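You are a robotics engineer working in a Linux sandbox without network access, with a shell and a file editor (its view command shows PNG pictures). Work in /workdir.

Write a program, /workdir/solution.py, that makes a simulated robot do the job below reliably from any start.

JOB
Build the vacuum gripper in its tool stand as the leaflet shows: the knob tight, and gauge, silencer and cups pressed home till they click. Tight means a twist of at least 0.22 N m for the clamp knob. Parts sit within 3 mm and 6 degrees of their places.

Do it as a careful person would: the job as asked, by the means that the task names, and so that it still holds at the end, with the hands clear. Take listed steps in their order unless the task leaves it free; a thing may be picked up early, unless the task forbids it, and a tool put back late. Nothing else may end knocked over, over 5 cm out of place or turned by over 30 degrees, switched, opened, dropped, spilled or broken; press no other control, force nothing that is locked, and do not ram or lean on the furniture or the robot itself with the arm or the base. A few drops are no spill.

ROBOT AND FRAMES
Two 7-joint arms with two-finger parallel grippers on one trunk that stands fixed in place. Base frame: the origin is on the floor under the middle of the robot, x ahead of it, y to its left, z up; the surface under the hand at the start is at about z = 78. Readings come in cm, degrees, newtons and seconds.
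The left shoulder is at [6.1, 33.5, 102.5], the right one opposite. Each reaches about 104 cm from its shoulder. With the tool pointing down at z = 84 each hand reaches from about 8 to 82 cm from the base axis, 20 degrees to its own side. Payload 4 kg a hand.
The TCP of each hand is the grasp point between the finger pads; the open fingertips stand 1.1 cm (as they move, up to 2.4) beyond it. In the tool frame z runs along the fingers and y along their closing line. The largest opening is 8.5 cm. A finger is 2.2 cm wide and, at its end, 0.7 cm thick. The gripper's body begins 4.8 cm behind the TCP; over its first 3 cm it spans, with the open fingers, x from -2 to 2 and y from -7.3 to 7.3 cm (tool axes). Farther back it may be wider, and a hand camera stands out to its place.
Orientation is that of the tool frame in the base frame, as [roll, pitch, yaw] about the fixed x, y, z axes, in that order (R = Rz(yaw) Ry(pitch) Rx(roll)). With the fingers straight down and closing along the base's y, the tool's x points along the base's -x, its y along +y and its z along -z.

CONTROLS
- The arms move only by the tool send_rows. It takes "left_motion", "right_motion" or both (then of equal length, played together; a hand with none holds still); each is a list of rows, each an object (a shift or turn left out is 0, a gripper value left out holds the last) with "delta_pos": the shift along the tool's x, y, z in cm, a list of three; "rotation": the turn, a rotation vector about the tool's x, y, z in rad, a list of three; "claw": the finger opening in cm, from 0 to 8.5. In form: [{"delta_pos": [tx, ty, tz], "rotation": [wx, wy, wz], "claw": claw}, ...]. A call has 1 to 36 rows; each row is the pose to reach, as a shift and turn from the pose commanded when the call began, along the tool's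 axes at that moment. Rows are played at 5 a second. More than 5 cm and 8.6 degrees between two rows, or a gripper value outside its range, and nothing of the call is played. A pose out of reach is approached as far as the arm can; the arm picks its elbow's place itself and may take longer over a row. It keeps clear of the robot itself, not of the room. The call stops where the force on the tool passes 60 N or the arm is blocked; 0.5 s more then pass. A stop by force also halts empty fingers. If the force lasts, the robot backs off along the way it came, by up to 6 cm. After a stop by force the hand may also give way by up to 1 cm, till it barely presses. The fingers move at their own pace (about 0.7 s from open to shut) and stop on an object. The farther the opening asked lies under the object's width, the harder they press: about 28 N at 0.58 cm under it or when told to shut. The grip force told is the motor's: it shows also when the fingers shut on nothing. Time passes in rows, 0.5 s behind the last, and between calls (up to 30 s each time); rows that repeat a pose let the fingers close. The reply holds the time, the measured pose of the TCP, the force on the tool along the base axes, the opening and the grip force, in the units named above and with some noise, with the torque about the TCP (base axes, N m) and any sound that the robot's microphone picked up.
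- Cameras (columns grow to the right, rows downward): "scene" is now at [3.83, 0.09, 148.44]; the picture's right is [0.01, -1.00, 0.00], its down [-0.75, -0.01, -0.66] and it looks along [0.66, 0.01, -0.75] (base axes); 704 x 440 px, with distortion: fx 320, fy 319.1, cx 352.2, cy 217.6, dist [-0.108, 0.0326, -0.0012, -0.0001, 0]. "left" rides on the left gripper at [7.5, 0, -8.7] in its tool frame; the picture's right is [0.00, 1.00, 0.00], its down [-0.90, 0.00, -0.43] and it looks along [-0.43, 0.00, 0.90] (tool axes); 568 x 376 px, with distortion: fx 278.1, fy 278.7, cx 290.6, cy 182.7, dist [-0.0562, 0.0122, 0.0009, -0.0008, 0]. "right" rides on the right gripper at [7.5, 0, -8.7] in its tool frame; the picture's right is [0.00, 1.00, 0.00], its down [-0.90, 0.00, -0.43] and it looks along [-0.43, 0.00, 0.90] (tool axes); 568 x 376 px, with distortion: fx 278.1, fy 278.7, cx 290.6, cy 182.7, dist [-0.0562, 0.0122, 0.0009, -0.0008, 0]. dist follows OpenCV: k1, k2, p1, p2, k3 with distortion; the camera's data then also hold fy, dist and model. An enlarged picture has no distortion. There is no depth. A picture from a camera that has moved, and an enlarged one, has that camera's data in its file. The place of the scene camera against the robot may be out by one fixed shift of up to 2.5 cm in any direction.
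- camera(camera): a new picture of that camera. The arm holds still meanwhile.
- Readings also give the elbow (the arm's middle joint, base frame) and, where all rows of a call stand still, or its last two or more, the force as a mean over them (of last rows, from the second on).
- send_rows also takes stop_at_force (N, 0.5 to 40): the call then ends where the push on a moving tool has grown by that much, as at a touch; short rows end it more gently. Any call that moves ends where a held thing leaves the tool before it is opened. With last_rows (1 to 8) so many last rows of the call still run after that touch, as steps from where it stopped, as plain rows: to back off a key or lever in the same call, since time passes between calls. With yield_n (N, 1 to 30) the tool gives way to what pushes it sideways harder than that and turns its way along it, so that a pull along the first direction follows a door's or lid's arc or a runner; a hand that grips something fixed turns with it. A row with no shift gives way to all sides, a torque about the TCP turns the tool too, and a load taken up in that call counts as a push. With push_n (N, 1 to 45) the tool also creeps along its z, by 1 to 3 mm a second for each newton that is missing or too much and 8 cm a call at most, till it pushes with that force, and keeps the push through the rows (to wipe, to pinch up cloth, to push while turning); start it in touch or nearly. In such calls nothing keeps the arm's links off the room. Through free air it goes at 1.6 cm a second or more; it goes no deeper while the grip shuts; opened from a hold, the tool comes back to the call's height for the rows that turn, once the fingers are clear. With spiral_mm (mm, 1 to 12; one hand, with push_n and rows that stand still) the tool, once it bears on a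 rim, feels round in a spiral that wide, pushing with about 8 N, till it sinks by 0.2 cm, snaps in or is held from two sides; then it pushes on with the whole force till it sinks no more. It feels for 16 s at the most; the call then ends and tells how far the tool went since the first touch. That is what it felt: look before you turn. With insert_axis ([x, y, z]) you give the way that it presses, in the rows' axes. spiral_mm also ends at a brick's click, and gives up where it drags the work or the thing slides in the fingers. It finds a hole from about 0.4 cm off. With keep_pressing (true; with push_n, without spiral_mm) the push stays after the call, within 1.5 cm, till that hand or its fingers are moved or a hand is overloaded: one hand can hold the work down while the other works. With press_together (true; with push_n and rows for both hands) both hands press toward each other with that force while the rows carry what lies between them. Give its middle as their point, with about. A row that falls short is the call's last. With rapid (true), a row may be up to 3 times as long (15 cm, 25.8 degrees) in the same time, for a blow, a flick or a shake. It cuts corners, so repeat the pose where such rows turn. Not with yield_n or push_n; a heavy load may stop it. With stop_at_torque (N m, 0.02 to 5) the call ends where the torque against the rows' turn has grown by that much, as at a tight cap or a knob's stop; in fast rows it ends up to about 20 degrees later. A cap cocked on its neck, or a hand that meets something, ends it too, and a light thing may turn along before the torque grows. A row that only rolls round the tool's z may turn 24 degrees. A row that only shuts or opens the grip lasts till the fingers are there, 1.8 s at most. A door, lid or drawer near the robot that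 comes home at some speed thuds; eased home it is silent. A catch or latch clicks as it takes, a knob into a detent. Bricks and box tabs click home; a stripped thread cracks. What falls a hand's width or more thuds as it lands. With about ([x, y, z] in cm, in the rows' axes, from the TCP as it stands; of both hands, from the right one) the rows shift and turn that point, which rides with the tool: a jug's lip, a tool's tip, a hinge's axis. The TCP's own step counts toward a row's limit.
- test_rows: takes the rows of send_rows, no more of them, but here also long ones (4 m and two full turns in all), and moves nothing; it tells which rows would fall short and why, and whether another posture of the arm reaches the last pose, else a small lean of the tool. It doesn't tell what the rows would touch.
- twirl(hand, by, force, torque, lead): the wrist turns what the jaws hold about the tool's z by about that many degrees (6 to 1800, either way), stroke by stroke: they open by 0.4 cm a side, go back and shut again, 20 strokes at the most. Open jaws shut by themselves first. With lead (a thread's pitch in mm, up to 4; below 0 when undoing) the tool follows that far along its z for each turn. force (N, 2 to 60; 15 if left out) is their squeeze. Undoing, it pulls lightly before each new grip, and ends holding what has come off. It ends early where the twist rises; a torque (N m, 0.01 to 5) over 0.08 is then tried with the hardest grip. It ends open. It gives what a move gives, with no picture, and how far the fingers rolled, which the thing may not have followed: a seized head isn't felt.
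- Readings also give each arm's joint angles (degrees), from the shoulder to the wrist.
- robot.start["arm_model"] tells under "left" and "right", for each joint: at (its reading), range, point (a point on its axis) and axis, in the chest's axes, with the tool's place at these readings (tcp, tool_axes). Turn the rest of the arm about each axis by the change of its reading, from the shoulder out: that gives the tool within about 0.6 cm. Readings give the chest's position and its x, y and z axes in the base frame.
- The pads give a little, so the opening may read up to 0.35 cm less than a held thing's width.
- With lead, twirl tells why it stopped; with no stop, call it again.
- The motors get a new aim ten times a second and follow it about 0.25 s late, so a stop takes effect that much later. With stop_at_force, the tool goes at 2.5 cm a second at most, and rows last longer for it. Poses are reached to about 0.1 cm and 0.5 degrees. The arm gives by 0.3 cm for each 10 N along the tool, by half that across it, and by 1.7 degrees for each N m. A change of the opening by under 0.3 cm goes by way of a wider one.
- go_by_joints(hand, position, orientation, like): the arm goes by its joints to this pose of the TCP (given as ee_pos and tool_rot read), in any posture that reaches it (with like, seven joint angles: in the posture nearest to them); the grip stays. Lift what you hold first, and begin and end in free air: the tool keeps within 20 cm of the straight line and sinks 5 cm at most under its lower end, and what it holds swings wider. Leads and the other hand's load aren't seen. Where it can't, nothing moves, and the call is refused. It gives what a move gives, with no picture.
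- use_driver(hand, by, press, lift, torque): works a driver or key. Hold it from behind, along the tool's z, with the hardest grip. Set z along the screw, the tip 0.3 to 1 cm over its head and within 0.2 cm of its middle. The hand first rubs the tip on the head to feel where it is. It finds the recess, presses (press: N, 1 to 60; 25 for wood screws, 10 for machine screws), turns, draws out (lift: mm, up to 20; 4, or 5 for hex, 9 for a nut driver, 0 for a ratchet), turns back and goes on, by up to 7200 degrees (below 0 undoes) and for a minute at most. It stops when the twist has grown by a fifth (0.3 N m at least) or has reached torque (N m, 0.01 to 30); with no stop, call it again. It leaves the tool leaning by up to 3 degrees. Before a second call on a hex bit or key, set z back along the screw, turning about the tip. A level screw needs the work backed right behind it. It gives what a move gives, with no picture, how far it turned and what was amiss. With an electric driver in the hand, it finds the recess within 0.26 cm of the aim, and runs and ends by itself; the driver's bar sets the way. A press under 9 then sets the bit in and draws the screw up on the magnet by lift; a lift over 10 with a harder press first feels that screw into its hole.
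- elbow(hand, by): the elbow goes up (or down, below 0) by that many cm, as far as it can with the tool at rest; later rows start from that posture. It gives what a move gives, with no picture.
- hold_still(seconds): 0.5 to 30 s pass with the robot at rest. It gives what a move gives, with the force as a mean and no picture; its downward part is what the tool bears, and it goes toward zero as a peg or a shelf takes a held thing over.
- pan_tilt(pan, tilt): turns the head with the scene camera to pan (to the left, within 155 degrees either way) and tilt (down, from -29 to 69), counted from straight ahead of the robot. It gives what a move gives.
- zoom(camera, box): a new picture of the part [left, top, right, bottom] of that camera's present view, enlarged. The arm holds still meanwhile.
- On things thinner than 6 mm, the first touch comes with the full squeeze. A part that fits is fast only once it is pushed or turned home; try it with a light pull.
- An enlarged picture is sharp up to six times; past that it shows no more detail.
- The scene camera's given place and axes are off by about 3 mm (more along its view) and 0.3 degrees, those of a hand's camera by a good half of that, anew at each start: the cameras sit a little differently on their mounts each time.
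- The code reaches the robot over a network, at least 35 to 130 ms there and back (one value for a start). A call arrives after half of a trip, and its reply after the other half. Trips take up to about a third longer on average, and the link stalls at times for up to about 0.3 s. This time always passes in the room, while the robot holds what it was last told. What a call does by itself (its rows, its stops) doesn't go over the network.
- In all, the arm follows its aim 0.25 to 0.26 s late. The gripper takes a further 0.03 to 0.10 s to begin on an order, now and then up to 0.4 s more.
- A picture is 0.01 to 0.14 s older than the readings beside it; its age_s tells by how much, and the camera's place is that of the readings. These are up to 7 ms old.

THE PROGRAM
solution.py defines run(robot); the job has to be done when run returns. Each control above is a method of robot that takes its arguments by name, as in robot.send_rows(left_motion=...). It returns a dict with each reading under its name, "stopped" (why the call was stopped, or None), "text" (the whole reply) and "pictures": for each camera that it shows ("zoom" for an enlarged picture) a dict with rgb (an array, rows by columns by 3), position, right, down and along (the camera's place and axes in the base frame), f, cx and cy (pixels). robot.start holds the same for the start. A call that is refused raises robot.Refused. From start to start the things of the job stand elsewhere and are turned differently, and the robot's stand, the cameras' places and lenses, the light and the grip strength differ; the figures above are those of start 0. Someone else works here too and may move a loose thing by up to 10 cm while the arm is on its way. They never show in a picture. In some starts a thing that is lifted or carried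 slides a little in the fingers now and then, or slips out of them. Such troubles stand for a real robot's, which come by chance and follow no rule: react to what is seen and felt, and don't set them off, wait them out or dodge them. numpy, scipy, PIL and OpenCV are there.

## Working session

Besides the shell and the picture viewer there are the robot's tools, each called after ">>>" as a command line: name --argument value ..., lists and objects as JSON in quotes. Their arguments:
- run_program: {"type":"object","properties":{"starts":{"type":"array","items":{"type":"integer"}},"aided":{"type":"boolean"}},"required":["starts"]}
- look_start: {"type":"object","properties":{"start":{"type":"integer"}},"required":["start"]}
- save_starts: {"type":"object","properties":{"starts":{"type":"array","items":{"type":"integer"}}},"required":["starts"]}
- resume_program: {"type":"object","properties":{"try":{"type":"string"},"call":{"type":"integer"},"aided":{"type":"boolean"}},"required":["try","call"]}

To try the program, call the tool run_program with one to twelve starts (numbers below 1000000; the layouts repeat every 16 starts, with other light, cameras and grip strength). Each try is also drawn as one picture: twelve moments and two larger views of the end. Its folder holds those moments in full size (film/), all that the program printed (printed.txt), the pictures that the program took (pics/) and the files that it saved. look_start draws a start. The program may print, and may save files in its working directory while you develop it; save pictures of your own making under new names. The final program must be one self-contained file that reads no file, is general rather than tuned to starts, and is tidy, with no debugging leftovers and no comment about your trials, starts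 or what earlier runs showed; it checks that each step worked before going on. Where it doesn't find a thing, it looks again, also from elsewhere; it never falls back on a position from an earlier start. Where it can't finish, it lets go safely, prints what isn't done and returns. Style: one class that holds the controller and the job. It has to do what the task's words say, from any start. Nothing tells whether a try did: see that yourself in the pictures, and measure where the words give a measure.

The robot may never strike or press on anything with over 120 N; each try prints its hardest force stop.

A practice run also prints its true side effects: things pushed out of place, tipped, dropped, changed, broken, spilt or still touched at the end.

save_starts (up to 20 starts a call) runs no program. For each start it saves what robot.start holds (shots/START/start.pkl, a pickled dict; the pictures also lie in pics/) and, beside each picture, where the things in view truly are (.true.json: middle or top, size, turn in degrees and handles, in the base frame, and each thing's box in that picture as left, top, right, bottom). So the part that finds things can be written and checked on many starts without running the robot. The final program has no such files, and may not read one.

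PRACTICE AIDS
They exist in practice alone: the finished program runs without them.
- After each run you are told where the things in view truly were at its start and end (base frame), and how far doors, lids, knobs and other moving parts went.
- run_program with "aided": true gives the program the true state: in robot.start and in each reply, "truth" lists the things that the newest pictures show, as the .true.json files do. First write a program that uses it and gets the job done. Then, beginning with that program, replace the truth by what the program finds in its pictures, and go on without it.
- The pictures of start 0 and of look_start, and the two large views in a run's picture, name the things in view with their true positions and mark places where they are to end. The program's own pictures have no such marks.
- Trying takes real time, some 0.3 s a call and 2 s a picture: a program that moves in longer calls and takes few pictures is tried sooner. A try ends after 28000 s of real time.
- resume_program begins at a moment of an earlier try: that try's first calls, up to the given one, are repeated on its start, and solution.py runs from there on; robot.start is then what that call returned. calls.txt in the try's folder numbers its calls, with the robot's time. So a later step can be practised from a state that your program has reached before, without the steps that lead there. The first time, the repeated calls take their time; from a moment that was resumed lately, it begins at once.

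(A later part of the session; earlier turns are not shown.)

```bash
cd /workdir; cat dev/p0_head.py dev/p1_shapes.py dev/p2_parts.py dev/p2b_table.py
```

```text
"""Builds the vacuum gripper in its tool stand, step by step as the leaflet shows.

Lengths are in cm, angles in degrees, and poses are 4 x 4 matrices. Every part has a small solid
model. The models serve to find the parts in the hand cameras' pictures, to measure them to a
fraction of a millimetre, and to keep the hands clear of them.
"""
from functools import lru_cache
from types import SimpleNamespace as Bag

import cv2
import numpy as np
from scipy.spatial import ConvexHull, cKDTree
from scipy.spatial.transform import Rotation

# --------------------------------------------------------------------------------------- poses

UP = np.array([0.0, 0.0, 1.0])


def pose(shift=(0, 0, 0), turn=(0, 0, 0)):
    """The pose with this shift and this rotation vector."""
    out = np.eye(4)
    out[:3, :3] = cv2.Rodrigues(np.radians(np.asarray(turn, float)))[0]
    out[:3, 3] = shift
    return out


def inverse(a):
    return np.linalg.inv(a)


def carry(a, points):
    return np.asarray(points, float) @ a[:3, :3].T + a[:3, 3]


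def shifted(a, shift):
    out = a.copy()
    out[..., :3, 3] += shift
    return out


def turn_of(a):
    return Rotation.from_matrix(a[:3, :3]).as_rotvec(degrees=True)


def unit(v):
    return v / np.maximum(np.linalg.norm(v, axis=-1, keepdims=True), 1e-9)


def angle(u, v):
    return float(np.degrees(np.arccos(np.clip(unit(u) @ unit(v), -1, 1))))


def wrap(degrees):
    return (degrees + 180) % 360 - 180


def swing(u, v):
    """The shortest turn that brings direction u to direction v."""
    axis = np.cross(u, v)
    return pose(turn=unit(axis if np.linalg.norm(axis) > 1e-9 else np.array([1.0, 0, 0])) * angle(u, v))


def heading(a):
    return float(np.degrees(np.arctan2(a[1, 0], a[0, 0])))


def spin(degrees):
    return pose(turn=(0, 0, degrees))


def tilt_of(a):
    return angle(a[:3, 2], UP)


def upright(a, z):
    """The pose stood straight at height z."""
    return pose((*a[:2, 3], z), (0, 0, heading(swing(a[:3, 2], UP) @ a)))


def ramp(x):
    return np.maximum(x, 0)


# -------------------------------------------------------------------------------------- shapes


def circle(radius, z, at=(0, 0), count=24):
    a = (np.arange(count) + 0.5) * 2 * np.pi / count
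    return np.c_[at[0] + radius * np.cos(a), at[1] + radius * np.sin(a), np.full(count, z)]


def ring(radius, z, at=(0, 0), faces=((0, 0), (0, 0))):
    """A round edge. Each row holds a point, its tangent, the length that it stands for and, for an edge
    that shows only as an outline, the normals of its two faces (given here as outward and upward part)."""
    count = int(np.clip(radius * 40, 16, 72))
    points = circle(radius, z, at, count)
    outward = unit(points - [at[0], at[1], z])
    normals = [out * outward + up * UP for out, up in faces]
    return Bag(edges=np.c_[points, np.cross(UP, outward), np.full(count, 2 * np.pi * radius / count), *normals])


def line(a, b):
    a, b = np.array(a, float), np.array(b, float)
    length = np.linalg.norm(b - a)
    count = int(np.clip(length * 5, 3, 36))
    points = a + np.outer((np.arange(count) + 0.5) / count, b - a)
    return np.c_[points, np.tile((b - a) / length, (count, 1)), np.full(count, length / count), np.zeros((count, 6))]


def frame(xs, ys, z):
    """The four edges of a level rectangle."""
    c = [(xs[0], ys[0], z), (xs[1], ys[0], z), (xs[1], ys[1], z), (xs[0], ys[1], z)]
    return Bag(edges=np.vstack([line(c[i - 1], c[i]) for i in range(4)]))


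def corners(xs, ys, zs):
    return np.array([(x, y, z) for x in xs for y in ys for z in zs], float)


def brick(colour, xs, ys, zs):
    uprights = [line((x, y, zs[0]), (x, y, zs[1])) for x in xs for y in ys]
    edges = np.vstack([frame(xs, ys, z).edges for z in zs] + uprights)
    return Bag(colour=colour, corners=corners(xs, ys, zs), edges=edges)


def turned(colour, profile, at=(0, 0), rims=()):
    """A convex body of revolution from (radius, z) pairs; rims lists the pairs that are sharp edges."""
    flanks = [(*at, *a, *b) for a, b in zip(profile, profile[1:])]
    faces = [(0, -1)] + [(z1 - z0, r0 - r1) for _, _, r0, z0, r1, z1 in flanks] + [(0, 1)]
    rings = [ring(r, z, at) if i in rims else ring(r, z, at, faces[i:i + 2]) for i, (r, z) in enumerate(profile)]
    return Bag(colour=colour, corners=np.vstack([circle(r, z, at) for r, z in profile]), flanks=flanks,
               edges=np.vstack([r.edges for r in rings]))


def plain(colour, points):
    """A convex body that hides and blocks, but whose edges are not looked for."""
    return Bag(colour=colour, corners=np.asarray(points, float))


def mark(colour, points):
    """Paint that tells which way round a part is."""
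    return Bag(colour=colour, spots=points)


def planes_of(points):
    equations = ConvexHull(points).equations
    return equations[np.unique(equations.round(4), axis=0, return_index=True)[1]]


def skin_of(points, spacing):
    """Evenly strewn points on the hull of a convex body."""
    triangles = points[ConvexHull(points).simplices]
    sides = triangles[:, 1:] - triangles[:, :1]
    areas = np.cumsum(np.linalg.norm(np.cross(sides[:, 0], sides[:, 1]), axis=1) / 2)
    count = max(int(areas[-1] / spacing ** 2), 8)
    which = np.searchsorted(areas, (np.arange(count) + 0.5) * areas[-1] / count)
    uv = np.outer(np.arange(1, count + 1), [0.7548777, 0.5698403]) % 1
    uv = np.where(uv.sum(1, keepdims=True) > 1, 1 - uv, uv)
    return triangles[which, 0] + np.einsum('nk,nkd->nd', uv, sides[which])


def shape(*pieces):
    """Joins bodies, edges and marks into one model."""
    bodies = [p for p in pieces if hasattr(p, 'corners')]
    hulls = [planes_of(b.corners) for b in bodies]
    coats = [(b.colour, skin_of(b.corners, 0.4)) for b in bodies]
    every = np.vstack([b.corners for b in bodies])
    middle = (every.min(0) + every.max(0)) / 2
    return Bag(planes=np.vstack(hulls), first=np.cumsum([0] + [len(h) for h in hulls[:-1]]),
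               edges=np.vstack([getattr(p, 'edges', np.zeros((0, 13))) for p in pieces]),
               flanks=np.array([f for p in pieces for f in getattr(p, 'flanks', [])]).reshape(-1, 6),
               coats=[(colour, points) for colour, points in coats if colour],
               marks=[(p.colour, p.spots) for p in pieces if hasattr(p, 'spots')],
               skin=np.vstack([points for _, points in coats] + [every[ConvexHull(every).vertices]]),
               corners=every, middle=middle, radius=np.linalg.norm(every - middle, axis=1).max())


def distance(model, points):
    """About how far the points (in the model's frame) are from it; below 0 inside."""
    heights = points @ model.planes[:, :3].T + model.planes[:, 3]
    return np.maximum.reduceat(heights, model.first, axis=1).min(1)


def hidden(model, eye, points, margin=-0.015):
    """Which points the model, grown by the margin, hides from the eye (all in the model's frame)."""
    normals = model.planes[:, :3].astype(np.float32)
    room = (margin - model.planes[:, 3] - normals @ eye).astype(np.float32)
    rate = (points - eye).astype(np.float32) @ normals.T
    share = room / np.where(np.abs(rate) < 1e-7, 1e-7, rate)
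    enter = np.maximum.reduceat(np.where(rate < 0, share, 0), model.first, axis=1)
    leave = np.minimum.reduceat(np.where(rate >= 0, share, 1), model.first, axis=1)
    return (np.maximum(enter, 0) < np.minimum(leave, 1)).any(1)


def edges_from(model, eye):
    """The model's edges and outlines that can be seen from the eye."""
    rays = model.edges[:, :3] - eye
    found = [model.edges[(rays * model.edges[:, 7:10]).sum(1) * (rays * model.edges[:, 10:]).sum(1) <= 0]]
    for x, y, r0, z0, r1, z1 in model.flanks:
        out, up = z1 - z0, r0 - r1
        cosine = (out * r0 - up * (eye[2] - z0)) / (out * np.hypot(eye[0] - x, eye[1] - y) + 1e-9)
        if abs(cosine) < 1:
            for a in np.arctan2(eye[1] - y, eye[0] - x) + np.arccos(cosine) * np.array([-1, 1]):
                found.append(line(*[(x + r * np.cos(a), y + r * np.sin(a), z) for r, z in ((r0, z0), (r1, z1))]))
    edges = np.vstack(found)
    return edges[~hidden(model, eye, edges[:, :3])]


# --------------------------------------------------------------------------------------- parts

MOUNT = pose((7.5, 0, -8.7), (0, -25.5, 0)) @ spin(90)


def pin(at, radius, tip, foot, neck, top):
    return turned('steel', [(radius, foot), (radius, neck), (tip, top)], at, rims=[0, 2])


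def stem():
    return turned('steel', [(0.36, 0), (0.475, 0.2), (0.475, 1.0)])


def nipples():
    return [pin((x, 0), 0.42, 0.22, 1.4, 3.8, 4.2) for x in (-7.2, 7.2)]


MODELS = {
    'stand': shape(
        brick('dark', (-8.5, 8.5), (-5.5, 5.5), (0, 1.6)),
        frame((-7.5, 7.5), (-5.0, -4.2), 1.6), frame((-2.43, 2.43), (-1.82, 1.82), 1.6),
        mark('white', line((-7, -4.6, 1.6), (7, -4.6, 1.6))[:, :3])),
    'flange': shape(
        plain('', corners((-2.0, 2.0), (-1.4, 1.4), (0, 0.8))),
        turned('steel', [(2.8, 0.8), (2.8, 1.4)], rims=[0, 1]), pin((0, 0), 0.4, 0.3, 1.4, 6.6, 6.8),
        *[pin((x, 0), 0.25, 0.12, 1.4, 2.0, 2.3) for x in (-1.9, 1.9)]),
    'block': shape(
        brick('blue', (-7.2, 7.2), (-1.7, 1.7), (0, 2.4)), ring(0.455, 2.4),
        *[ring(0.3, 2.4, (x, 0)) for x in (-1.9, 1.9)],
        *[ring(r, 2.4, (x, 0)) for x in (-5.6, 5.6) for r in (0.58, 1.36)],
        *[pin((x, x), 0.22, 0.09, 2.4, 2.82, 3.08) for x in (-1.28, 1.28)],
        mark('white', circle(0.97, 2.4, (-5.6, 0))), mark('brass', circle(0.97, 2.4, (5.6, 0)))),
    'black': shape(
        brick('dark', (-8.5, -1.15), (-1.1, 1.1), (0, 1.4)), brick('dark', (1.15, 8.5), (-1.1, 1.1), (0, 1.4)),
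        brick('dark', (-1.15, 1.15), (-1.1, 1.1), (0, 0.7)), ring(0.46, 0.7),
        *[ring(0.28, 1.4, (x, 0)) for x in (-1.81, 1.81)], *nipples()),
    'orange': shape(
        brick('orange', (-8.5, -1.15), (-1.1, 1.1), (0, 1.4)), brick('orange', (1.15, 8.5), (-1.1, 1.1), (0, 1.4)),
        brick('orange', (-1.15, 1.15), (-1.1, 1.1), (0.7, 1.4)), ring(0.46, 1.4), *nipples()),
    'knob': shape(
        turned('red', [(0.9, 0), (0.9, 0.5)]),
        turned('red', [(1.69, 0.5), (1.69, 1.84), (1.64, 1.9)], rims=[2]), ring(0.435, 1.9)),
    'gauge': shape(
        stem(), plain('brass', np.vstack([circle(0.72, 1.0), circle(0.72, 2.6)])),
        turned('white', [(1.595, 2.6), (1.595, 3.95)], rims=[1]), ring(0.17, 3.99),
        mark('red', line((0.2, -0.2, 3.97), (0.7, -0.7, 3.97))[:, :3])),
    'silencer': shape(
        stem(), plain('brass', np.vstack([circle(0.85, 1.0), circle(0.85, 1.55)])),
        turned('brass', [(0.885, 1.55), (0.885, 3.8), (0.8, 4.0), (0.6, 4.15)])),
    'sleeve': shape(
        turned('brass', [(0.84, 0), (0.895, 0.06), (0.895, 1.74), (0.84, 1.8)], rims=[0, 3]),
        ring(0.475, 1.8), ring(0.475, 0)),
    'cup': shape(
        turned('green', [(0.88, 0), (0.88, 0.8)]),
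        turned('green', [(0.88, 0.8), (1.35, 1.1), (1.35, 1.26), (1.0, 1.5)], rims=[1]),
        turned('green', [(1.0, 1.5), (1.45, 1.8), (1.45, 1.95), (1.1, 2.2)], rims=[1]),
        turned('green', [(1.1, 2.2), (1.647, 2.7)], rims=[1])),
}


def fingertip(width):
    """How far the fingertips stand beyond the TCP at this opening."""
    return np.sqrt(5.715 ** 2 - (width / 2 - 0.55) ** 2) - 3.28


@lru_cache(maxsize=None)
def hand_model(width, with_camera=True):
    """The fingers, gripper body, wrist and camera in the tool frame."""
    inner, tip = width / 2, fingertip(width)
    pad = corners((-1.12, 1.12), (inner, inner + 0.75), (tip - 3.8, tip))
    back = np.vstack([corners((-0.75, 0.75), (inner + 0.7, inner + 1.3), (tip - 0.55,)),
                      corners((-0.75, 0.75), (inner + 0.7, inner + 1.6), (tip - 3.8,))])
    links = np.vstack([corners((-1.4, 1.4), (inner + 0.1, inner + 1.6), (tip - 3.9,)),
                       corners((-1.4, 1.4), (inner + 3.2,), (tip - 4.6,)),
                       corners((-1.95, 1.95), (0.5, 5.8 + 0.18 * width), (-6.5, -10.0))])
    bodies = [p * [1, side, 1] for p in (pad, back, links) for side in (-1, 1)]
    bodies.append(corners((-2.0, 2.0), (-3.0, 3.0), (-10.0, -4.8)))
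    if with_camera:
        bodies += [np.vstack([circle(3.9, -10.5, count=12), circle(4.8, -14, count=12), circle(4.8, -33, count=12)]),
                   carry(MOUNT, corners((-2.2, 2.2), (-2.2, 2.2), (-3.2, 0.2))),
                   corners((2.0, 7.4), (-4.8, 4.8), (-17.5, -12.0))]
    return shape(*[plain('', b) for b in bodies])


ANY_TURN = tuple(range(0, 360, 15))


def hold(at, width, depth, spins=ANY_TURN, cost=0, final=True):
    """A way to grip a part: the point between the pads, the width there, how far the fingertips go past
    the point, and the directions of the closing line. With a hold that is not final it is only moved."""
    return Bag(at=at, width=width, depth=depth, spins=spins, cost=cost, final=final)


def bar_holds(places):
    flat = [hold((x, 0, 0.9), 2.2, 0.7, (0, 180), 0.8 * abs(x)) for x in places]
    return flat + [hold((x, 0, 3.0), 0.84, 1.0, (90, 270), 8, final=False) for x in (-7.2, 7.2)]


def part_of(kind, name, colour, holds=(), seats=(), entry=0.0, turns=ANY_TURN, facings=(), tips=(), clicks=False):
    """seats: host and pose on it; entry: how far above its seat the part first meets the host; turns: the
    turns at which it fits; facings: the turns to tell apart; tips: how it can lie other than upright."""
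    return Bag(kind=kind, name=name, colour=colour, model=MODELS[kind], holds=holds, seats=seats, entry=entry,
               turns=turns, facings=facings, rests=((0, 0, 0), *tips), clicks=clicks)


def on_nipples(z):
    return [(arm, pose((x, 0, z))) for arm in ('black', 'orange') for x in (-7.2, 7.2)]


STAND = part_of('stand', 'tool stand', 'dark', facings=(0, 180))
LEAFLET = (
    part_of('flange', 'tool flange', 'steel', [hold((0, 0, 3.8), 0.8, 1.0)], [('stand', pose((0, 0, 0.8)))],
            0.8, (0, 180), range(0, 180, 4), [(0, 115, 0)]),
    part_of('block', 'ejector block', 'blue', [hold((x, 0, 1.5), 3.4, 1.0, (0, 180), 1.5 * abs(x)) for x in (0, -3, 3)],
            [('flange', pose((0, 0, 1.4)))], 5.4, (0,), (0, 180)),
    part_of('black', 'black cross arm', 'dark', bar_holds((-1.3, 1.3, -2.8, 2.8, -4.3, 4.3)),
            [('block', pose((0, 0, 2.4), (0, 0, 45)))], 3.0, (0, 180)),
    part_of('orange', 'orange cross arm', 'orange', bar_holds((-2.8, 2.8, -4.3, 4.3)),
            [('black', spin(90))], 3.0, (0, 180)),
    part_of('knob', 'clamp knob', 'red', [hold((0, 0, 1.2), 3.4, 0.6)], [('flange', pose((0, 0, 5.2)))],
            1.6, tips=[(0, 90, 0), (0, 180, 0)]),
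    part_of('gauge', 'vacuum gauge', 'white', [hold((0, 0, 3.3), 3.2, 0.7)], [('block', pose((-5.6, 0, 1.4)))],
            1.0, facings=range(0, 360, 5), tips=[(0, 65, 0), (0, 180, 0)], clicks=True),
    part_of('silencer', 'silencer', 'brass', [hold((0, 0, 2.9), 1.75, 1.0)], [('block', pose((5.6, 0, 1.4)))],
            1.0, tips=[(0, 90, 0)], clicks=True),
    part_of('sleeve', 'spacer sleeve', 'brass', [hold((0, 0, 1.0), 1.8, 0.6)], on_nipples(1.4),
            2.8, tips=[(0, 90, 0)]),
    part_of('cup', 'suction cup', 'green', [hold((0, 0, 2.4), 3.3, 1.3)], on_nipples(3.2),
            1.0, tips=[(0, 76, 0), (0, 180, 0)], clicks=True),
)
THREAD_PITCH, THREAD_TRAVEL, TIGHT = 0.125, 0.8, 0.34
```

```bash
cd /workdir; cat dev/p3_fit.py dev/p4_stereo.py dev/p4b_find.py
```

```text
# ------------------------------------------------------------------------------------ pictures


def view_of(picture):
    """A picture without distortion, with its camera and its colour gradients."""
    axes = Rotation.from_matrix(np.c_[picture['right'], picture['down'], picture['along']])
    image = cv2.GaussianBlur(picture['rgb'].astype(np.float32), (0, 0), 0.8)
    slopes = [cv2.Scharr(image, -1, 1, 0) / 32, cv2.Scharr(image, -1, 0, 1) / 32]
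    return Bag(pose=pose(picture['position'], axes.as_rotvec(degrees=True)), f=picture['f'], image=image,
               centre=np.array([picture['cx'], picture['cy']]), size=np.array(image.shape[1::-1]), slopes=slopes,
               grain=1.5 * float(np.median(np.linalg.norm(slopes[0][::4, ::4], axis=2))), blockers=[], tints={})


def project(view, points):
    local = carry(inverse(view.pose), points)
    return view.centre + view.f * local[..., :2] / np.maximum(local[..., 2:], 0.1)


def sample(image, pixels):
    """The image's values at an (n, m, 2) array of pixels; 0 outside of it."""
    return cv2.remap(image, pixels.astype(np.float32), None, cv2.INTER_LINEAR)


def in_sight(view, points, blockers):
    """Which points are in the picture and behind none of the blockers, given as (model, pose)."""
    pixels = project(view, points)
    seen = ((pixels > 4) & (pixels < view.size - 5)).all(1)
    for model, place in [*view.blockers, *blockers]:
        back = inverse(place)
        eye, local = carry(back, view.pose[:3, 3]), carry(back, points)
        rays = unit(local - eye)
        near = seen & (np.linalg.norm(np.cross(rays, model.middle - eye), axis=1) < model.radius + 0.1)
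        if near.any():
            seen[near] = ~hidden(model, eye, local[near], 0.0)
    return seen


def visible_edges(model, place, view, blockers):
    edges = edges_from(model, carry(inverse(place), view.pose[:3, 3]))
    return edges[in_sight(view, carry(place, edges[:, :3]), blockers)]


def match_edges(edges, place, view, reach):
    """Seeks each edge point within reach (cm) across its edge. Gives the offsets found (cm), their
    weights, and the direction in space along which each offset lies."""
    points = carry(place, edges[:, :3])
    tangents = edges[:, 3:6] @ place[:3, :3].T
    pixels = project(view, points)
    along = project(view, points + 0.01 * tangents) - pixels
    across = unit(along) @ np.array([[0, 1], [-1, 0]])
    local = carry(inverse(view.pose), points)
    scale = view.f / local[:, 2]
    span = max(reach * scale.mean(), 1.6)
    steps = np.arange(-np.ceil(2 * span) - 1, np.ceil(2 * span) + 2) / 2
    slopes = [sample(image, pixels[:, None] + steps[:, None] * across[:, None]) for image in view.slopes]
    a, b = across[:, :1, None], across[:, 1:, None]
    strength = np.linalg.norm(slopes[0] * a + slopes[1] * b, axis=2)
    aslant = np.linalg.norm(slopes[1] * a - slopes[0] * b, axis=2)
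    low, mid, high = strength[:, :-2], strength[:, 1:-1], strength[:, 2:]
    clear = np.maximum(mid - 1.5 * aslant[:, 1:-1] - view.grain, 0)
    merit = (mid >= low) * (mid > high) * clear / (clear + 4)
    rows = np.arange(len(edges))
    best = (merit * np.exp(-(steps[1:-1] / span) ** 2)).argmax(1)
    low, mid, high = low[rows, best], mid[rows, best], high[rows, best]
    offset = steps[best + 1] + 0.25 * (high - low) / np.maximum(2 * mid - low - high, 1e-6)
    ways = np.c_[across, -(across * local[:, :2]).sum(1) / local[:, 2]] @ view.pose[:3, :3].T
    length = edges[:, 6] * np.linalg.norm(along, axis=1) / (0.01 * scale)
    return Bag(points=points, ways=ways, offset=offset / scale, merit=merit[rows, best], length=length,
               span=span / scale.mean(), pixel=1 / scale.mean())


def equations(match, about):
    """Weighted linear equations of the match for a small shift and turn (radians) in the frame about."""
    ways = match.ways @ about[:3, :3]
    rows = np.c_[ways, np.cross(carry(inverse(about), match.points), ways)]
    trust = match.merit * match.length / (1 + (match.offset / (0.35 * match.span)) ** 2) ** 2
    weight = np.sqrt(trust) / (0.004 + 0.5 * match.pixel)
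    return rows * weight[:, None], match.offset * weight


def agreement(model, place, views, blockers=(), within=0.015):
    """The share of the visible edges' length that the pictures show where the model has it."""
    edges = [visible_edges(model, place, view, blockers) for view in views]
    matches = [match_edges(e, place, view, 2 * within) for e, view in zip(edges, views) if len(e)]
    found = sum(m.length @ (np.minimum(m.merit * 3, 1) * (np.abs(m.offset) < within + m.pixel)) for m in matches)
    return found / max(sum(m.length.sum() for m in matches), 3.0)


def fit(model, place, views, slack, blockers=(), reach=0.3, axes=None):
    """Moves the model till its edges lie on the pictures' edges; gives its pose and the agreement. slack
    holds how far the given pose may be off: three shifts and three turns about the model's middle, along
    the model's own axes unless others are given."""
    centre = pose(model.middle, (0, 0, 0) if axes is None else turn_of(inverse(place) @ axes))
    stiffness = 1 / np.r_[slack[:3], np.radians(slack[3:])]
    first = place
    for level in np.geomspace(reach, 0.03, 4):
        edges = [visible_edges(model, place, view, blockers) for view in views]
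        for _ in range(3):
            matches = [match_edges(e, place, v, level) for e, v in zip(edges, views) if len(e)]
            back = inverse(place @ centre) @ first @ centre
            system = [equations(m, place @ centre) for m in matches]
            system.append((np.diag(stiffness), stiffness * np.r_[back[:3, 3], np.radians(turn_of(back))]))
            step = np.linalg.lstsq(*[np.concatenate(s) for s in zip(*system)], rcond=None)[0]
            place = place @ centre @ pose(step[:3], np.degrees(step[3:])) @ inverse(centre)
    return place, agreement(model, place, views, blockers)


def fit_mount(model, place, views, rise):
    """Fits a level thing's pose, whose height may be off by rise, and the camera's mount on the hand
    together, from views at several hand poses."""
    stiffness = 1 / np.r_[5, 5, rise, np.radians([0.01, 0.01, 20]), 0.15, 0.15, 0.3, np.radians([0.2, 0.2, 0.2])]
    first, mount = place, MOUNT
    for level in np.repeat(np.geomspace(0.6, 0.04, 6), 3):
        system = []
        for view in views:
            view.pose = view.tool @ mount
            edges = visible_edges(model, place, view, [])
            if len(edges):
                match = match_edges(edges, place, view, level)
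                rows, offsets = equations(match, place)
                system.append((np.c_[rows, -equations(match, view.pose)[0]], offsets))
        backs = inverse(place) @ first, inverse(mount) @ MOUNT
        back = np.concatenate([np.r_[b[:3, 3], np.radians(turn_of(b))] for b in backs])
        system.append((np.diag(stiffness), stiffness * back))
        step = np.linalg.lstsq(*[np.concatenate(s) for s in zip(*system)], rcond=None)[0]
        place, mount = place @ pose(step[:3], np.degrees(step[3:6])), mount @ pose(step[6:9], np.degrees(step[9:]))
    return place, mount


def rays_of(view, pixels):
    """The directions in which the camera sees these pixels."""
    return np.concatenate([(pixels - view.centre) / view.f, np.ones_like(pixels[..., :1])], -1) @ view.pose[:3, :3].T


def on_level(view, pixels, z):
    """The points at height z that the camera sees at these pixels."""
    rays = rays_of(view, np.asarray(pixels, float))
    return view.pose[:3, 3] + rays * ((z - view.pose[2, 3]) / np.minimum(rays[..., 2], -0.1))[..., None]


def free_pixels(view):
    """1 where the view shows no part of the hand and is not at its border, else 0."""
    coarse = np.stack(np.meshgrid(*[np.arange(0, s, 4.0) for s in view.size]), -1)
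    (model, tool), = view.blockers
    eye = carry(inverse(tool), view.pose[:3, 3])
    covered = hidden(model, eye, eye + 30 * rays_of(view, coarse.reshape(-1, 2)) @ tool[:3, :3], 0.3)
    free = cv2.resize(1 - covered.reshape(coarse.shape[:2]).astype(np.float32), tuple(view.size)) > 0.99
    return cv2.erode(free.astype(np.float32), np.ones((5, 5)), borderValue=0)


def relief(first, others, floor):
    """Points in space on the edges that the first view shows, found by sweeping a level plane upward
    till the other views agree with it."""
    def smooth(image):
        return cv2.GaussianBlur(image, (0, 0), 2.0)

    def detail(view):
        log = np.log(view.image + 20)
        fine = log - cv2.GaussianBlur(log, (0, 0), 2.5)
        return np.dstack([fine / np.sqrt(smooth((fine ** 2).sum(2)) + 0.01 ** 2)[..., None], view.free])

    own, details = detail(first), [detail(view) for view in others]
    above = first.pose[2, 3] - floor
    base = max(np.linalg.norm(view.pose[:3, 3] - first.pose[:3, 3]) for view in others)
    heights = first.pose[2, 3] - 1 / np.arange(1 / (above + 1.5), 1 / (0.5 * above), 1 / (first.f * base))
    box = np.array([[0, 0], [1, 0], [1, 0.5], [0, 0.5]]) * first.size
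    textured = (smooth((own[..., :3] ** 2).sum(2)) > 0.7) & (first.free > 0)
    textured &= cv2.Canny(*[np.int16(16 * s) for s in first.slopes], 16 * (2 + first.grain), 16 * (3 + first.grain)) > 0
    costs = np.ones((len(heights), textured.sum()), np.float32)
    for cost, z in zip(costs, heights):
        total, count = 0.1, 0.1
        for view, image in zip(others, details):
            warp = cv2.getPerspectiveTransform(*np.float32([project(view, on_level(first, box, z)), box]))
            error = cv2.warpPerspective(image, warp, tuple(first.size)) - own
            valid = error[..., 3][textured] > -0.01
            total += valid * smooth(cv2.transform(error * error, np.ones((1, 4))))[textured]
            count += valid
        cost[:] = np.where(count > 2, total / count, 1 if z > floor + 7 else total / count + 0.05)
    best = costs[1:-1].argmin(0) + 1
    low, mid, high = [np.take_along_axis(costs, (best + i)[None], 0)[0] for i in (-1, 0, 1)]
    rival = np.where(np.abs(np.arange(len(heights))[:, None] - best) > 3, costs, 9).min(0)
    z = np.interp(best + (low - high) / np.maximum(2 * (low + high - 2 * mid), 1e-6), np.arange(len(heights)), heights)
    sure = (mid < 0.28) & (rival > 2 * mid + 0.05)
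    points = on_level(first, np.argwhere(textured)[sure, ::-1], z[sure])
    return points[cKDTree(points).query_ball_point(points, 0.6, return_length=True) > 3]


# Ranges of hue, saturation and brightness, for a picture in which the table looks like TABLE_COLOUR.
TABLE_COLOUR = np.array([1.17, 1.0, 0.8])
TINTS = {'dark': ((-60, 0, 0), (300, 0.24, 135)), 'blue': ((190, 0.3, 40), (235, 1, 400)),
         'orange': ((11, 0.45, 90), (28, 1, 400)), 'red': ((-15, 0.3, 60), (12, 1, 400)),
         'green': ((118, 0.25, 40), (170, 1, 400)), 'brass': ((27, 0.43, 50), (58, 1, 400)),
         'white': ((-60, 0, 120), (300, 0.2, 400)), 'steel': ((-60, 0, 90), (300, 0.2, 400))}
GRID, LEVELS = 1 / 7, np.arange(0.5, 4.6, 0.5)


def tint(view, colour):
    """1 where the view has this colour, else 0."""
    if colour not in view.tints:
        hsv = cv2.cvtColor(view.image * view.balance, cv2.COLOR_RGB2HSV)
        hsv[..., 0] = (hsv[..., 0] + 60) % 360 - 60
        view.tints[colour] = (cv2.inRange(hsv, *np.array(TINTS[colour], float)) > 0).astype(np.float32)
    return view.tints[colour]


def colour_share(model, place, views, coats, blockers=()):
    """The share of the visible spots of these coats of the model that have their colour in the views."""
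    hits = [np.zeros(1)]
    for view in views:
        for colour, spots in coats:
            points = carry(place, spots[~hidden(model, carry(inverse(place), view.pose[:3, 3]), spots)])
            points = points[in_sight(view, points, blockers)]
            if len(points):
                hits.append(sample(tint(view, colour), project(view, points)[None])[0])
    return float(np.concatenate(hits).mean())


def from_above(chart, view, image, z):
    """The view's image of the plane at height z, drawn on the chart's grid."""
    pixels = np.array([[0, 0], [1, 0], [1, 0.5], [0, 0.5]]) * view.size
    cells = (on_level(view, pixels, z)[:, :2] - chart.origin) / GRID
    return cv2.warpPerspective(image, cv2.getPerspectiveTransform(*np.float32([pixels, cells])), chart.size)


def chart_of(views, points, floor):
    """A map of the table around the raised points. For each of several heights it holds how the edges
    run that the views show there, as cosine and sine of the doubled angle."""
    origin = points[:, :2].min(0) - 16
    size = tuple(((points[:, :2].max(0) + 16 - origin) / GRID).astype(int))
    chart = Bag(origin=origin, size=size, views=views, floor=floor, lines=[])
    empty = np.ones(size[::-1], np.uint8)
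    empty[tuple(((points[:, :2] - origin) / GRID).astype(int).T[::-1])] = 0
    chart.away = cv2.distanceTransform(empty, cv2.DIST_L2, 3) * GRID
    for z in floor + LEVELS:
        total, count = 0, 0.3
        for view in views:
            image, free = from_above(chart, view, view.image, z), from_above(chart, view, view.free, z) > 0.99
            dx, dy = cv2.Scharr(image, -1, 1, 0) / 32, cv2.Scharr(image, -1, 0, 1) / 32
            xx, yy, xy = [cv2.transform(p, np.ones((1, 3))) for p in (dx * dx, dy * dy, dx * dy)]
            total += np.dstack([xx - yy, 2 * xy]) * (free / (xx + yy + (4 + view.grain) ** 2))[..., None]
            count += free.astype(np.float32)[..., None]
        chart.lines.append(cv2.GaussianBlur(total / count, (0, 0), 0.7))
    chart.lines = np.array(chart.lines).reshape(-1, 2)
    return chart


def resting(model, turn):
    """The model's pose when, turned like this, it lies on the plane z = 0 with its middle over the origin."""
    place = pose(turn=turn)
    return shifted(place, -np.r_[carry(place, model.middle)[:2], carry(place, model.corners)[:, 2].min()])


def spread(items, count, weights=None):
    """So many of the items, evenly picked."""
    sums = np.cumsum(np.ones(len(items)) if weights is None else weights)
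    return items[np.searchsorted(sums, (np.arange(count) + 0.5) * sums[-1] / count)]


def proposals(chart, part, rest, yaws):
    """Where on the chart the part might lie in this resting pose, as (merit, pose), the best first."""
    model, (width, height) = part.model, chart.size
    eye = carry(inverse(rest), 100 * UP)
    edges = edges_from(model, eye)
    along = edges[:, 3:6] @ rest[:3, :3].T
    along = spread(np.c_[carry(rest, edges[:, :3]), along], 90, edges[:, 6] * np.hypot(*along[:, :2].T))
    level = np.abs(along[:, 2:3] + 0.2 - LEVELS).argmin(1) * width * height
    spots = np.vstack([points for colour, points in model.coats if colour == part.colour])
    spots = spread(carry(rest, spots[~hidden(model, eye, spots)]), 20)
    z = chart.floor + 0.2 + spots[:, 2].mean()
    colour = sum(from_above(chart, v, tint(v, part.colour) * v.free, z) for v in chart.views)
    colour /= sum(from_above(chart, v, v.free, z) for v in chart.views) + 0.1
    gate = (cv2.GaussianBlur(colour, (0, 0), 0.8 / GRID) > 0.15) & (chart.away < 0.3 * model.radius + 1.2)
    if len(yaws) > 1:
        gate[1::2] = gate[:, 1::2] = False
    cells, merits, turns = np.flatnonzero(gate), np.zeros(width * height), np.zeros(width * height)
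    for yaw in yaws:
        turn = spin(yaw)
        steps = [np.rint(carry(turn, p)[:, :2] / GRID).astype(int) @ [1, width] for p in (along[:, :3], spots)]
        share = colour.ravel()[cells[:, None] + steps[1]].mean(1)
        kept, share = cells[share > 0.25], share[share > 0.25]
        doubled = 2 * (np.arctan2(along[:, 4], along[:, 3]) + np.radians(yaw))
        wanted = -np.c_[np.cos(doubled), np.sin(doubled)].astype(np.float32) / len(doubled)
        merit = np.tensordot(chart.lines[kept[:, None] + steps[0] + level], wanted) * np.minimum(0.4 + share, 1)
        better = merit > merits[kept]
        merits[kept[better]], turns[kept[better]] = merit[better], yaw
    peaks = np.flatnonzero((merits > 0.25) & (merits == cv2.dilate(merits.reshape(height, -1), np.ones((13, 13))).ravel()))
    return [(merits[i], pose((*(chart.origin + GRID * np.array([i % width, i // width])), chart.floor + 0.2),
                             (0, 0, turns[i])) @ rest) for i in peaks[np.argsort(-merits[peaks])]]


def sightings(chart, part, least):
    """Where the chart's views show this kind of part with at least this score."""
    found = []
    for turn in part.rests:
        level = turn[0] % 180 == 0 and turn[1] % 180 == 0
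        if part.model.radius > 5:
            yaws = range(0, 360 if part.kind == 'stand' else 180, 4)
        else:
            yaws = [0] if level else range(0, 360, 12)
        slack = (0.5, 0.5, 0.3, 1, 1, 3) if level else (0.5, 0.5, 0.5, 8, 8, 8)
        for merit, place in proposals(chart, part, resting(part.model, turn), yaws)[:len(part.seats) + 2]:
            place, match = fit(part.model, place, chart.views, slack)
            score = merit + match - ramp(0.5 - colour_share(part.model, place, chart.views, part.model.coats))
            if score > least:
                found.append(Bag(part=part, model=part.model, pose=place, score=score, seat=None, fast=False, moves=0))
    return found


def locate(part, place, views, blockers):
    """Measures a part's pose in close views, from a rough one; gives the pose and the agreement."""
    def facing(turned_place):
        return (agreement(model, turned_place, views, blockers, 0.06)
                + colour_share(model, turned_place, views, model.marks, blockers))

    model, level = part.model, (1, 1, 0.5, 0.01, 0.01, 8)
    fits = [fit(model, place, views, (1, 1, 0.5, 8, 8, 8), blockers, 0.4)]
    if tilt_of(place) < 20:
        fits.append(fit(model, upright(place, place[2, 3]), views, level, blockers, 0.5))
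        fits.append(fit(model, fits[1][0], views, (1, 1, 0.5, 8, 8, 8), blockers, 0.25))
    place, match = max(fits, key=lambda f: f[1] + 0.05 * (tilt_of(f[0]) < 0.3))
    if part.facings:
        place = max((place @ spin(a) for a in part.facings), key=facing)
        place, match = fit(model, place, views, (0.2, 0.2, 0.2, 0.05, 0.05, 3), blockers, 0.15)
    return place, match
```

```bash
cd /workdir; cat dev/p5_arm.py dev/devlog.py dev/util.py dev/mk.sh
```

```text
# ----------------------------------------------------------------------------------------- arms

DOWN = np.diag([-1.0, 1.0, -1.0, 1.0])
SIDE = {'left': 1, 'right': -1}
UPPER_ARM, FOREARM, WRIST = 42.1, 31.5, 31.0
LONGEST_SPAN = 72.7
PLAY = 0.9


def hand_pose(at, yaw, lean=(0, 0, 0)):
    """A tool pose from its place, its yaw when pointing down (0: camera toward the robot) and its lean."""
    return pose(at, lean) @ spin(yaw) @ DOWN


def hand_terms(tool):
    """The reverse of hand_pose, as one vector: place, yaw, lean."""
    lean = swing(-UP, tool[:3, 2])
    return np.r_[tool[:3, 3], heading(inverse(lean) @ tool @ DOWN), turn_of(lean)]


def between(a, b, step=4.5, laps=0):
    """Poses from a (left out) to b; laps adds so many whole turns of the wrist."""
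    start, change = hand_terms(a), hand_terms(b) - hand_terms(a)
    change[3] = wrap(change[3]) + 360 * laps
    count = int(max(np.linalg.norm(change[:3]) / step, np.hypot(change[3], np.linalg.norm(change[4:])) / 7.8)) + 1
    return [hand_pose(t[:3], t[3], t[4:]) for t in start + np.outer(np.arange(1, count + 1) / count, change)]


def rows_of(origin, poses):
    """The poses as rows for the robot, with turns that go on past half a circle."""
    rows, last = [], np.zeros(3)
    for step in inverse(origin) @ np.array(poses):
        turn = turn_of(step)
        last = min((turn, turn - 360 * unit(turn)), key=lambda t: np.linalg.norm(t - last))
        rows.append({'delta_pos': step[:3, 3].tolist(), 'rotation': np.radians(last).tolist()})
    return rows


def posture(hand, tools):
    """The arm for these tool poses with its elbow at the highest: the span from shoulder to wrist, the
    normal of the arm's plane, the wrist's bend and the last joint's angle."""
    tools = np.asarray(tools)
    axis, across = tools[..., :3, 2], tools[..., :3, 1]
    wrist = tools[..., :3, 3] - WRIST * axis - hand.shoulder
    span, normal = np.linalg.norm(wrist, axis=-1), unit(np.cross(UP, wrist))
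    cosine = np.clip((span ** 2 + FOREARM ** 2 - UPPER_ARM ** 2) / (2 * span * FOREARM), -1, 1)[..., None]
    forearm = unit(wrist) * cosine + np.cross(normal, unit(wrist)) * np.sqrt(1 - cosine ** 2)
    hinge = np.cross(forearm, axis)
    roll = np.arctan2(SIDE[hand.name] * (np.cross(hinge, across) * axis).sum(-1), (hinge * across).sum(-1))
    return Bag(span=span, normal=normal, bend=np.degrees(np.arccos((forearm * axis).sum(-1).clip(-1, 1))),
               roll=wrap(np.degrees(roll) + 180))


def within_reach(hand, tool, pivot=None):
    """The tool pose, leaned about the pivot toward the shoulder as far as the arm's length asks."""
    pivot = pose(tool[:3, 3] if pivot is None else pivot)
    lean = pivot @ pose(turn=-0.5 * unit(np.cross(UP, pivot[:3, 3] - hand.shoulder))) @ inverse(pivot)
    for _ in range(100):
        if posture(hand, tool).span > LONGEST_SPAN:
            tool = lean @ tool
    return tool


def gap(model, place, points, limit):
    """How far the nearest of the points is from the model, up to the limit."""
    box = carry(place, model.corners)
    near = points[((points > box.min(0) - limit) & (points < box.max(0) + limit)).all(1)]
    return distance(model, carry(inverse(place), near)).min(initial=limit)


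def strain(hand, tools, rise):
    """How awkward these tool poses are for the arm; infinite unless it can also lift the tool by rise."""
    arm = posture(hand, tools)
    lean = np.degrees(np.arccos(np.clip(-tools[..., 2, 2], -1, 1)))
    cost = (0.1 * lean + 0.004 * lean ** 2 + 0.7 * ramp(arm.span - 69) + 0.08 * ramp(np.abs(arm.roll) - 120)
            + 0.2 * ramp(np.abs(arm.bend - 62) - 32) + 0.5 * ramp(-SIDE[hand.name] * tools[..., 1, 3] - 14))
    span = np.linalg.norm(tools[..., :3, 3] + rise * UP - WRIST * tools[..., :3, 2] - hand.shoulder, axis=-1)
    possible = (span < LONGEST_SPAN) & (np.abs(arm.roll) < 158) & (np.abs(arm.bend - 64) < 48) & (lean < 56)
    return np.where(possible, cost, np.inf)


def lowest(tools, width):
    """The height of the lowest fingertip corner at these tool poses."""
    tips = corners((-1.12, 1.12), (-width / 2 - 1.2, width / 2 + 1.2), (fingertip(width),))
    return (tools[..., 2, :3] @ tips.T).min(-1) + tools[..., 2, 3]


def grasps(thing):
    """All the ways to take the thing where it lies: the tool's pose, the thing's pose in the tool once the
    fingers are shut, the hold and a cost. On flat faces the fingers may come down a little askew."""
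    found, support = [], carry(thing.pose, thing.model.corners)[:, 2].min()
    tilt = tilt_of(thing.pose)
    downhill = np.degrees(np.arctan2(thing.pose[2, 1], thing.pose[2, 0])) if tilt > 20 else 0
    for way in thing.part.holds:
        is_round = way.spins is ANY_TURN
        for pitch in range(-175, 180, 5):
            if abs(abs(pitch) - tilt) > 56:
                continue
            own = pose(way.at, (0, pitch, 0)) @ DOWN @ pose((0, 0, way.depth - fingertip(way.width)))
            own = shifted(own, ramp(0.2 - lowest(own, way.width)) * (abs(pitch) < 60) * UP)
            for turn in way.spins:
                about = pose(way.at) @ spin(turn + downhill * is_round) @ inverse(pose(way.at))
                for roll in (0, -5, 5, -10, 10) if way.final and not is_round else (0,):
                    askew = pose(way.at) @ pose(turn=(roll, 0, 0)) @ inverse(pose(way.at))
                    tool = thing.pose @ askew @ about @ own
                    tool = shifted(tool, ramp(support + 0.2 - lowest(tool, way.width)) * UP)
                    grip = inverse(tool) @ thing.pose @ askew
                    found.append(Bag(thing=thing, hold=way, tool=tool, grip=grip, cost=way.cost + 0.7 * abs(roll)))
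    return found




# ================= DEV ONLY =================
import pickle, time
np.set_printoptions(suppress=True, precision=2, linewidth=200)
_LOG = []; _S = Bag(n=0, b=None, lines=[], t0=time.time())
def _say(*a):
    _S.lines.append(f"[{_S.n} {_S.b.state['clock']:.0f}s] " + ' '.join(str(x) for x in a))
def _fmt(p): return f"{p[:3,3].round(2)} y{heading(p):.1f} t{tilt_of(p):.1f}"
def _tf(p): t = hand_terms(p); return f"{t[:3].round(1)} y{t[3]:.0f} lean{t[4:6].round(0)}"
class _Spy:
    def __init__(s, r): s.r = r; s.start = r.start; s.Refused = r.Refused
    def __getattr__(s, k):
        def f(**a):
            _S.n += 1
            try: out = getattr(s.r, k)(**a)
            except s.r.Refused as e:
                _LOG.append((k, a, str(e))); raise
            o = dict(out); o['pictures'] = {c: {q: v for q, v in p.items() if q != 'rgb'} for c, p in out.get('pictures', {}).items()}
            _LOG.append((k, a, o))
            if k == 'test_rows' and 'fall short' in out['text']: _say('SHORT', out['text'][:300])
            if out.get('heard'): _say('heard', out['heard'])
            if k in ('twirl', 'elbow') or 'push_n' in a or (out.get('stopped') and 'as much as was asked' not in out['stopped']):
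                _say(k, {q: v for q, v in a.items() if 'motion' not in q and q != 'insert_axis'}, '->', (out.get('stopped') or '')[:90], {q: v for q, v in out.items() if q in ('fingers rolled', 'strokes') or 'since' in q})
            return out
        return f
def _wrap(name, after=None, before=None):
    old = getattr(GripperBuilder, name)
    def new(self, *a, **k):
        pre = before(self, *a, **k) if before else None
        t = time.process_time(); out = old(self, *a, **k); _S.dt = time.process_time() - t
        if after: after(self, out, pre, *a, **k)
        return out
    setattr(GripperBuilder, name, new)
_wrap('calibrate', lambda s, o, p, st: _say('calib', o, _fmt(st.pose), [(h.mount[:3, 3].round(2), turn_of(inverse(MOUNT) @ h.mount).round(2)) for h in s.hands], 'floor', round(s.floor, 3)))
def _things(s): return '; '.join(f"{t.part.kind} {carry(t.pose, t.model.middle)[:2].round(0)} t{tilt_of(t.pose):.0f} {t.score:.2f}" for t in s.things if not t.seat)
_wrap('survey', lambda s, o, p: _say('survey', len(s.clutter), _things(s)))
_wrap('recover', lambda s, o, p, part: _say('recovered', _things(s)))
_wrap('plan', lambda s, o, p, *a: _say(f"plan {o.take.thing.part.kind} {o.hand.name} c{o.cost:.1f} hold{o.take.hold.at} take {_tf(o.take.tool)} -> {'seat' if o.goal.seat else 'TABLE'} {_tf(o.goal.pose @ inverse(o.take.grip))} ({_S.dt:.1f}s)"))
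_loc = locate
def locate(part, place, views, blockers):
    p, m = _loc(part, place, views, blockers)
    _say(f"  locate {part.kind} {_fmt(p)} moved {(p[:3,3]-place[:3,3]).round(2)} m{m:.2f} c{colour_share(part.model, p, views, part.model.coats, blockers):.2f}"); return p, m
_fit = fit
def fit(*a, **k):
    o = _fit(*a, **k); _S.fits = getattr(_S, 'fits', [])[-2:] + [o[1]]; return o
def _d(a, b): d = inverse(a) @ b; return f"{d[:3,3].round(2)} {turn_of(d).round(1)}"
_wrap('measure_grip', lambda s, o, p, h, v: _say('  grip', (carry(h.load.grip, h.load.hold.at) - carry(p, h.load.hold.at)).round(2), turn_of(h.load.grip @ inverse(p)).round(1), np.round(_S.fits, 2), 'w', s.reading(h, 'width'), s.reading(h, 'gripper_force')), lambda s, h, v: h.load.grip)
_wrap('measure_host', lambda s, o, p, seat, v: _say('  host', seat.host, _d(p, s.built[seat.host].pose), round(_S.fits[-1], 2)), lambda s, seat, v: s.built[seat.host].pose)
_wrap('insert', lambda s, o, p, h, g: _say('  insert', o, 'err', ((s.tool(h) @ h.load.grip)[:3, 3] - g.pose[:3, 3]).round(2), 'F', s.reading(h, 'contact_force'), 'calls', _S.n - p), lambda s, h, g: _S.n)
def _claim(s, t):
    for seat in s.open_seats(t.part):
        if np.linalg.norm(s.seat_pose(seat)[:2, 3] - t.pose[:2, 3]) < 1: _say('  seat error', _fmt(inverse(s.seat_pose(seat)) @ t.pose))
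_wrap('claim', None, _claim)
_print = print
def print(*a):
    _say(*a)
    if not str(a[0]).endswith('its place.') or 'Trouble' in a[0]: _print(f'[{_S.n}]', *a)
def run(robot):
    _S.b = GripperBuilder(_Spy(robot))
    try: _S.b.run()
    finally:
        if type(robot).__name__ != 'Replay':
            pickle.dump((robot.start, _LOG), open('log.pkl', 'wb')); open('dev.txt', 'w').write('\n'.join(_S.lines) + '\n')
            _print('real', round(time.time() - _S.t0), 'cpu', round(time.process_time()))
import pickle, glob, sys, os
sys.path.insert(0,'/workdir')
from mont import montage
def load_src(*names):
    g={}
    exec(compile(''.join(open(f'/workdir/dev/{n}.py').read() for n in names),'src','exec'),g)
    return g
import numpy as np, cv2
from types import SimpleNamespace as Bag
def mkview(pic, corr=np.eye(4)):
    T=np.eye(4); R=np.c_[pic['right'],pic['down'],pic['along']]; u,_,v=np.linalg.svd(R); T[:3,:3]=u@v; T[:3,3]=pic['position']
    img=cv2.GaussianBlur(pic['rgb'].astype(np.float32),(0,0),0.8)
    sl=[cv2.Scharr(img,-1,1,0)/32,cv2.Scharr(img,-1,0,1)/32]
    return Bag(raw=T,pose=T@corr,f=pic['f'],centre=np.array([pic['cx'],pic['cy']]),size=np.array(img.shape[1::-1]),rgb=pic['rgb'],slopes=sl,grain=1.0,blockers=[])
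def overlay(g,model,place,view,blockers=(),crop=True,size=420,img=None):
    e=g['visible_edges'](model,place,view,list(blockers))
    px=g['project'](view,g['carry'](place,e[:,:3])) if len(e) else np.zeros((0,2))
    im=view.rgb if img is None else img
    allp=g['project'](view,g['carry'](place,model.corners))
    lo=np.clip(allp.min(0)-15,0,view.size-20).astype(int); hi=np.clip(allp.max(0)+15,lo+20,view.size).astype(int)
    if not crop: lo=np.array([0,0]); hi=view.size
    k=size/max(hi-lo)
    im=cv2.resize(np.ascontiguousarray(im[lo[1]:hi[1],lo[0]:hi[0]]),None,fx=k,fy=k,interpolation=cv2.INTER_CUBIC)
    for p in (px-lo+0.5)*k-0.5: cv2.circle(im,(int(p[0]*16),int(p[1]*16)),14,(255,0,255),-1,cv2.LINE_AA,4)
    return im
import json
def kind_of(name): return name.split()[-1] if 'arm' not in name else name.split()[0]
def truth_of(n): return [dict(t,kind=kind_of(t['name'])) for t in json.load(open(f'/workdir/shots/{n%16}/pics/000_scene.true.json'))['things']]
def survey_views(g,run,tag='zoom'):
    out={'left':[],'right':[]}
    for s in pickle.load(open(run+'/survey.pkl','rb')):
        if s['tag']==tag:
            v=g['view_of'](s['pic']); v.tool=s['tool']; v.pose=v.tool@g['MOUNT']; v.blockers=[(g['hand_model'](8.5,False),v.tool)]; v.rgb=s['pic']['rgb']
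            out[s['hand']].append(v)
    return out
RUNS=sorted(glob.glob('/workdir/runs/01[12]_start*'))
#!/bin/bash
# mk.sh [final] : build solution.py
cd /workdir/dev
cat p0_head.py p1_shapes.py p2_parts.py p2b_table.py p3_fit.py p4_stereo.py p4b_find.py p5_arm.py p6_class.py > /tmp/final.py
if [ "$1" = final ]; then cp /tmp/final.py ../solution.py; else cat /tmp/final.py devlog.py $1 > ../solution.py; fi
python3 -c "exec(open('/workdir/solution.py').read())" && wc -l ../solution.py
```

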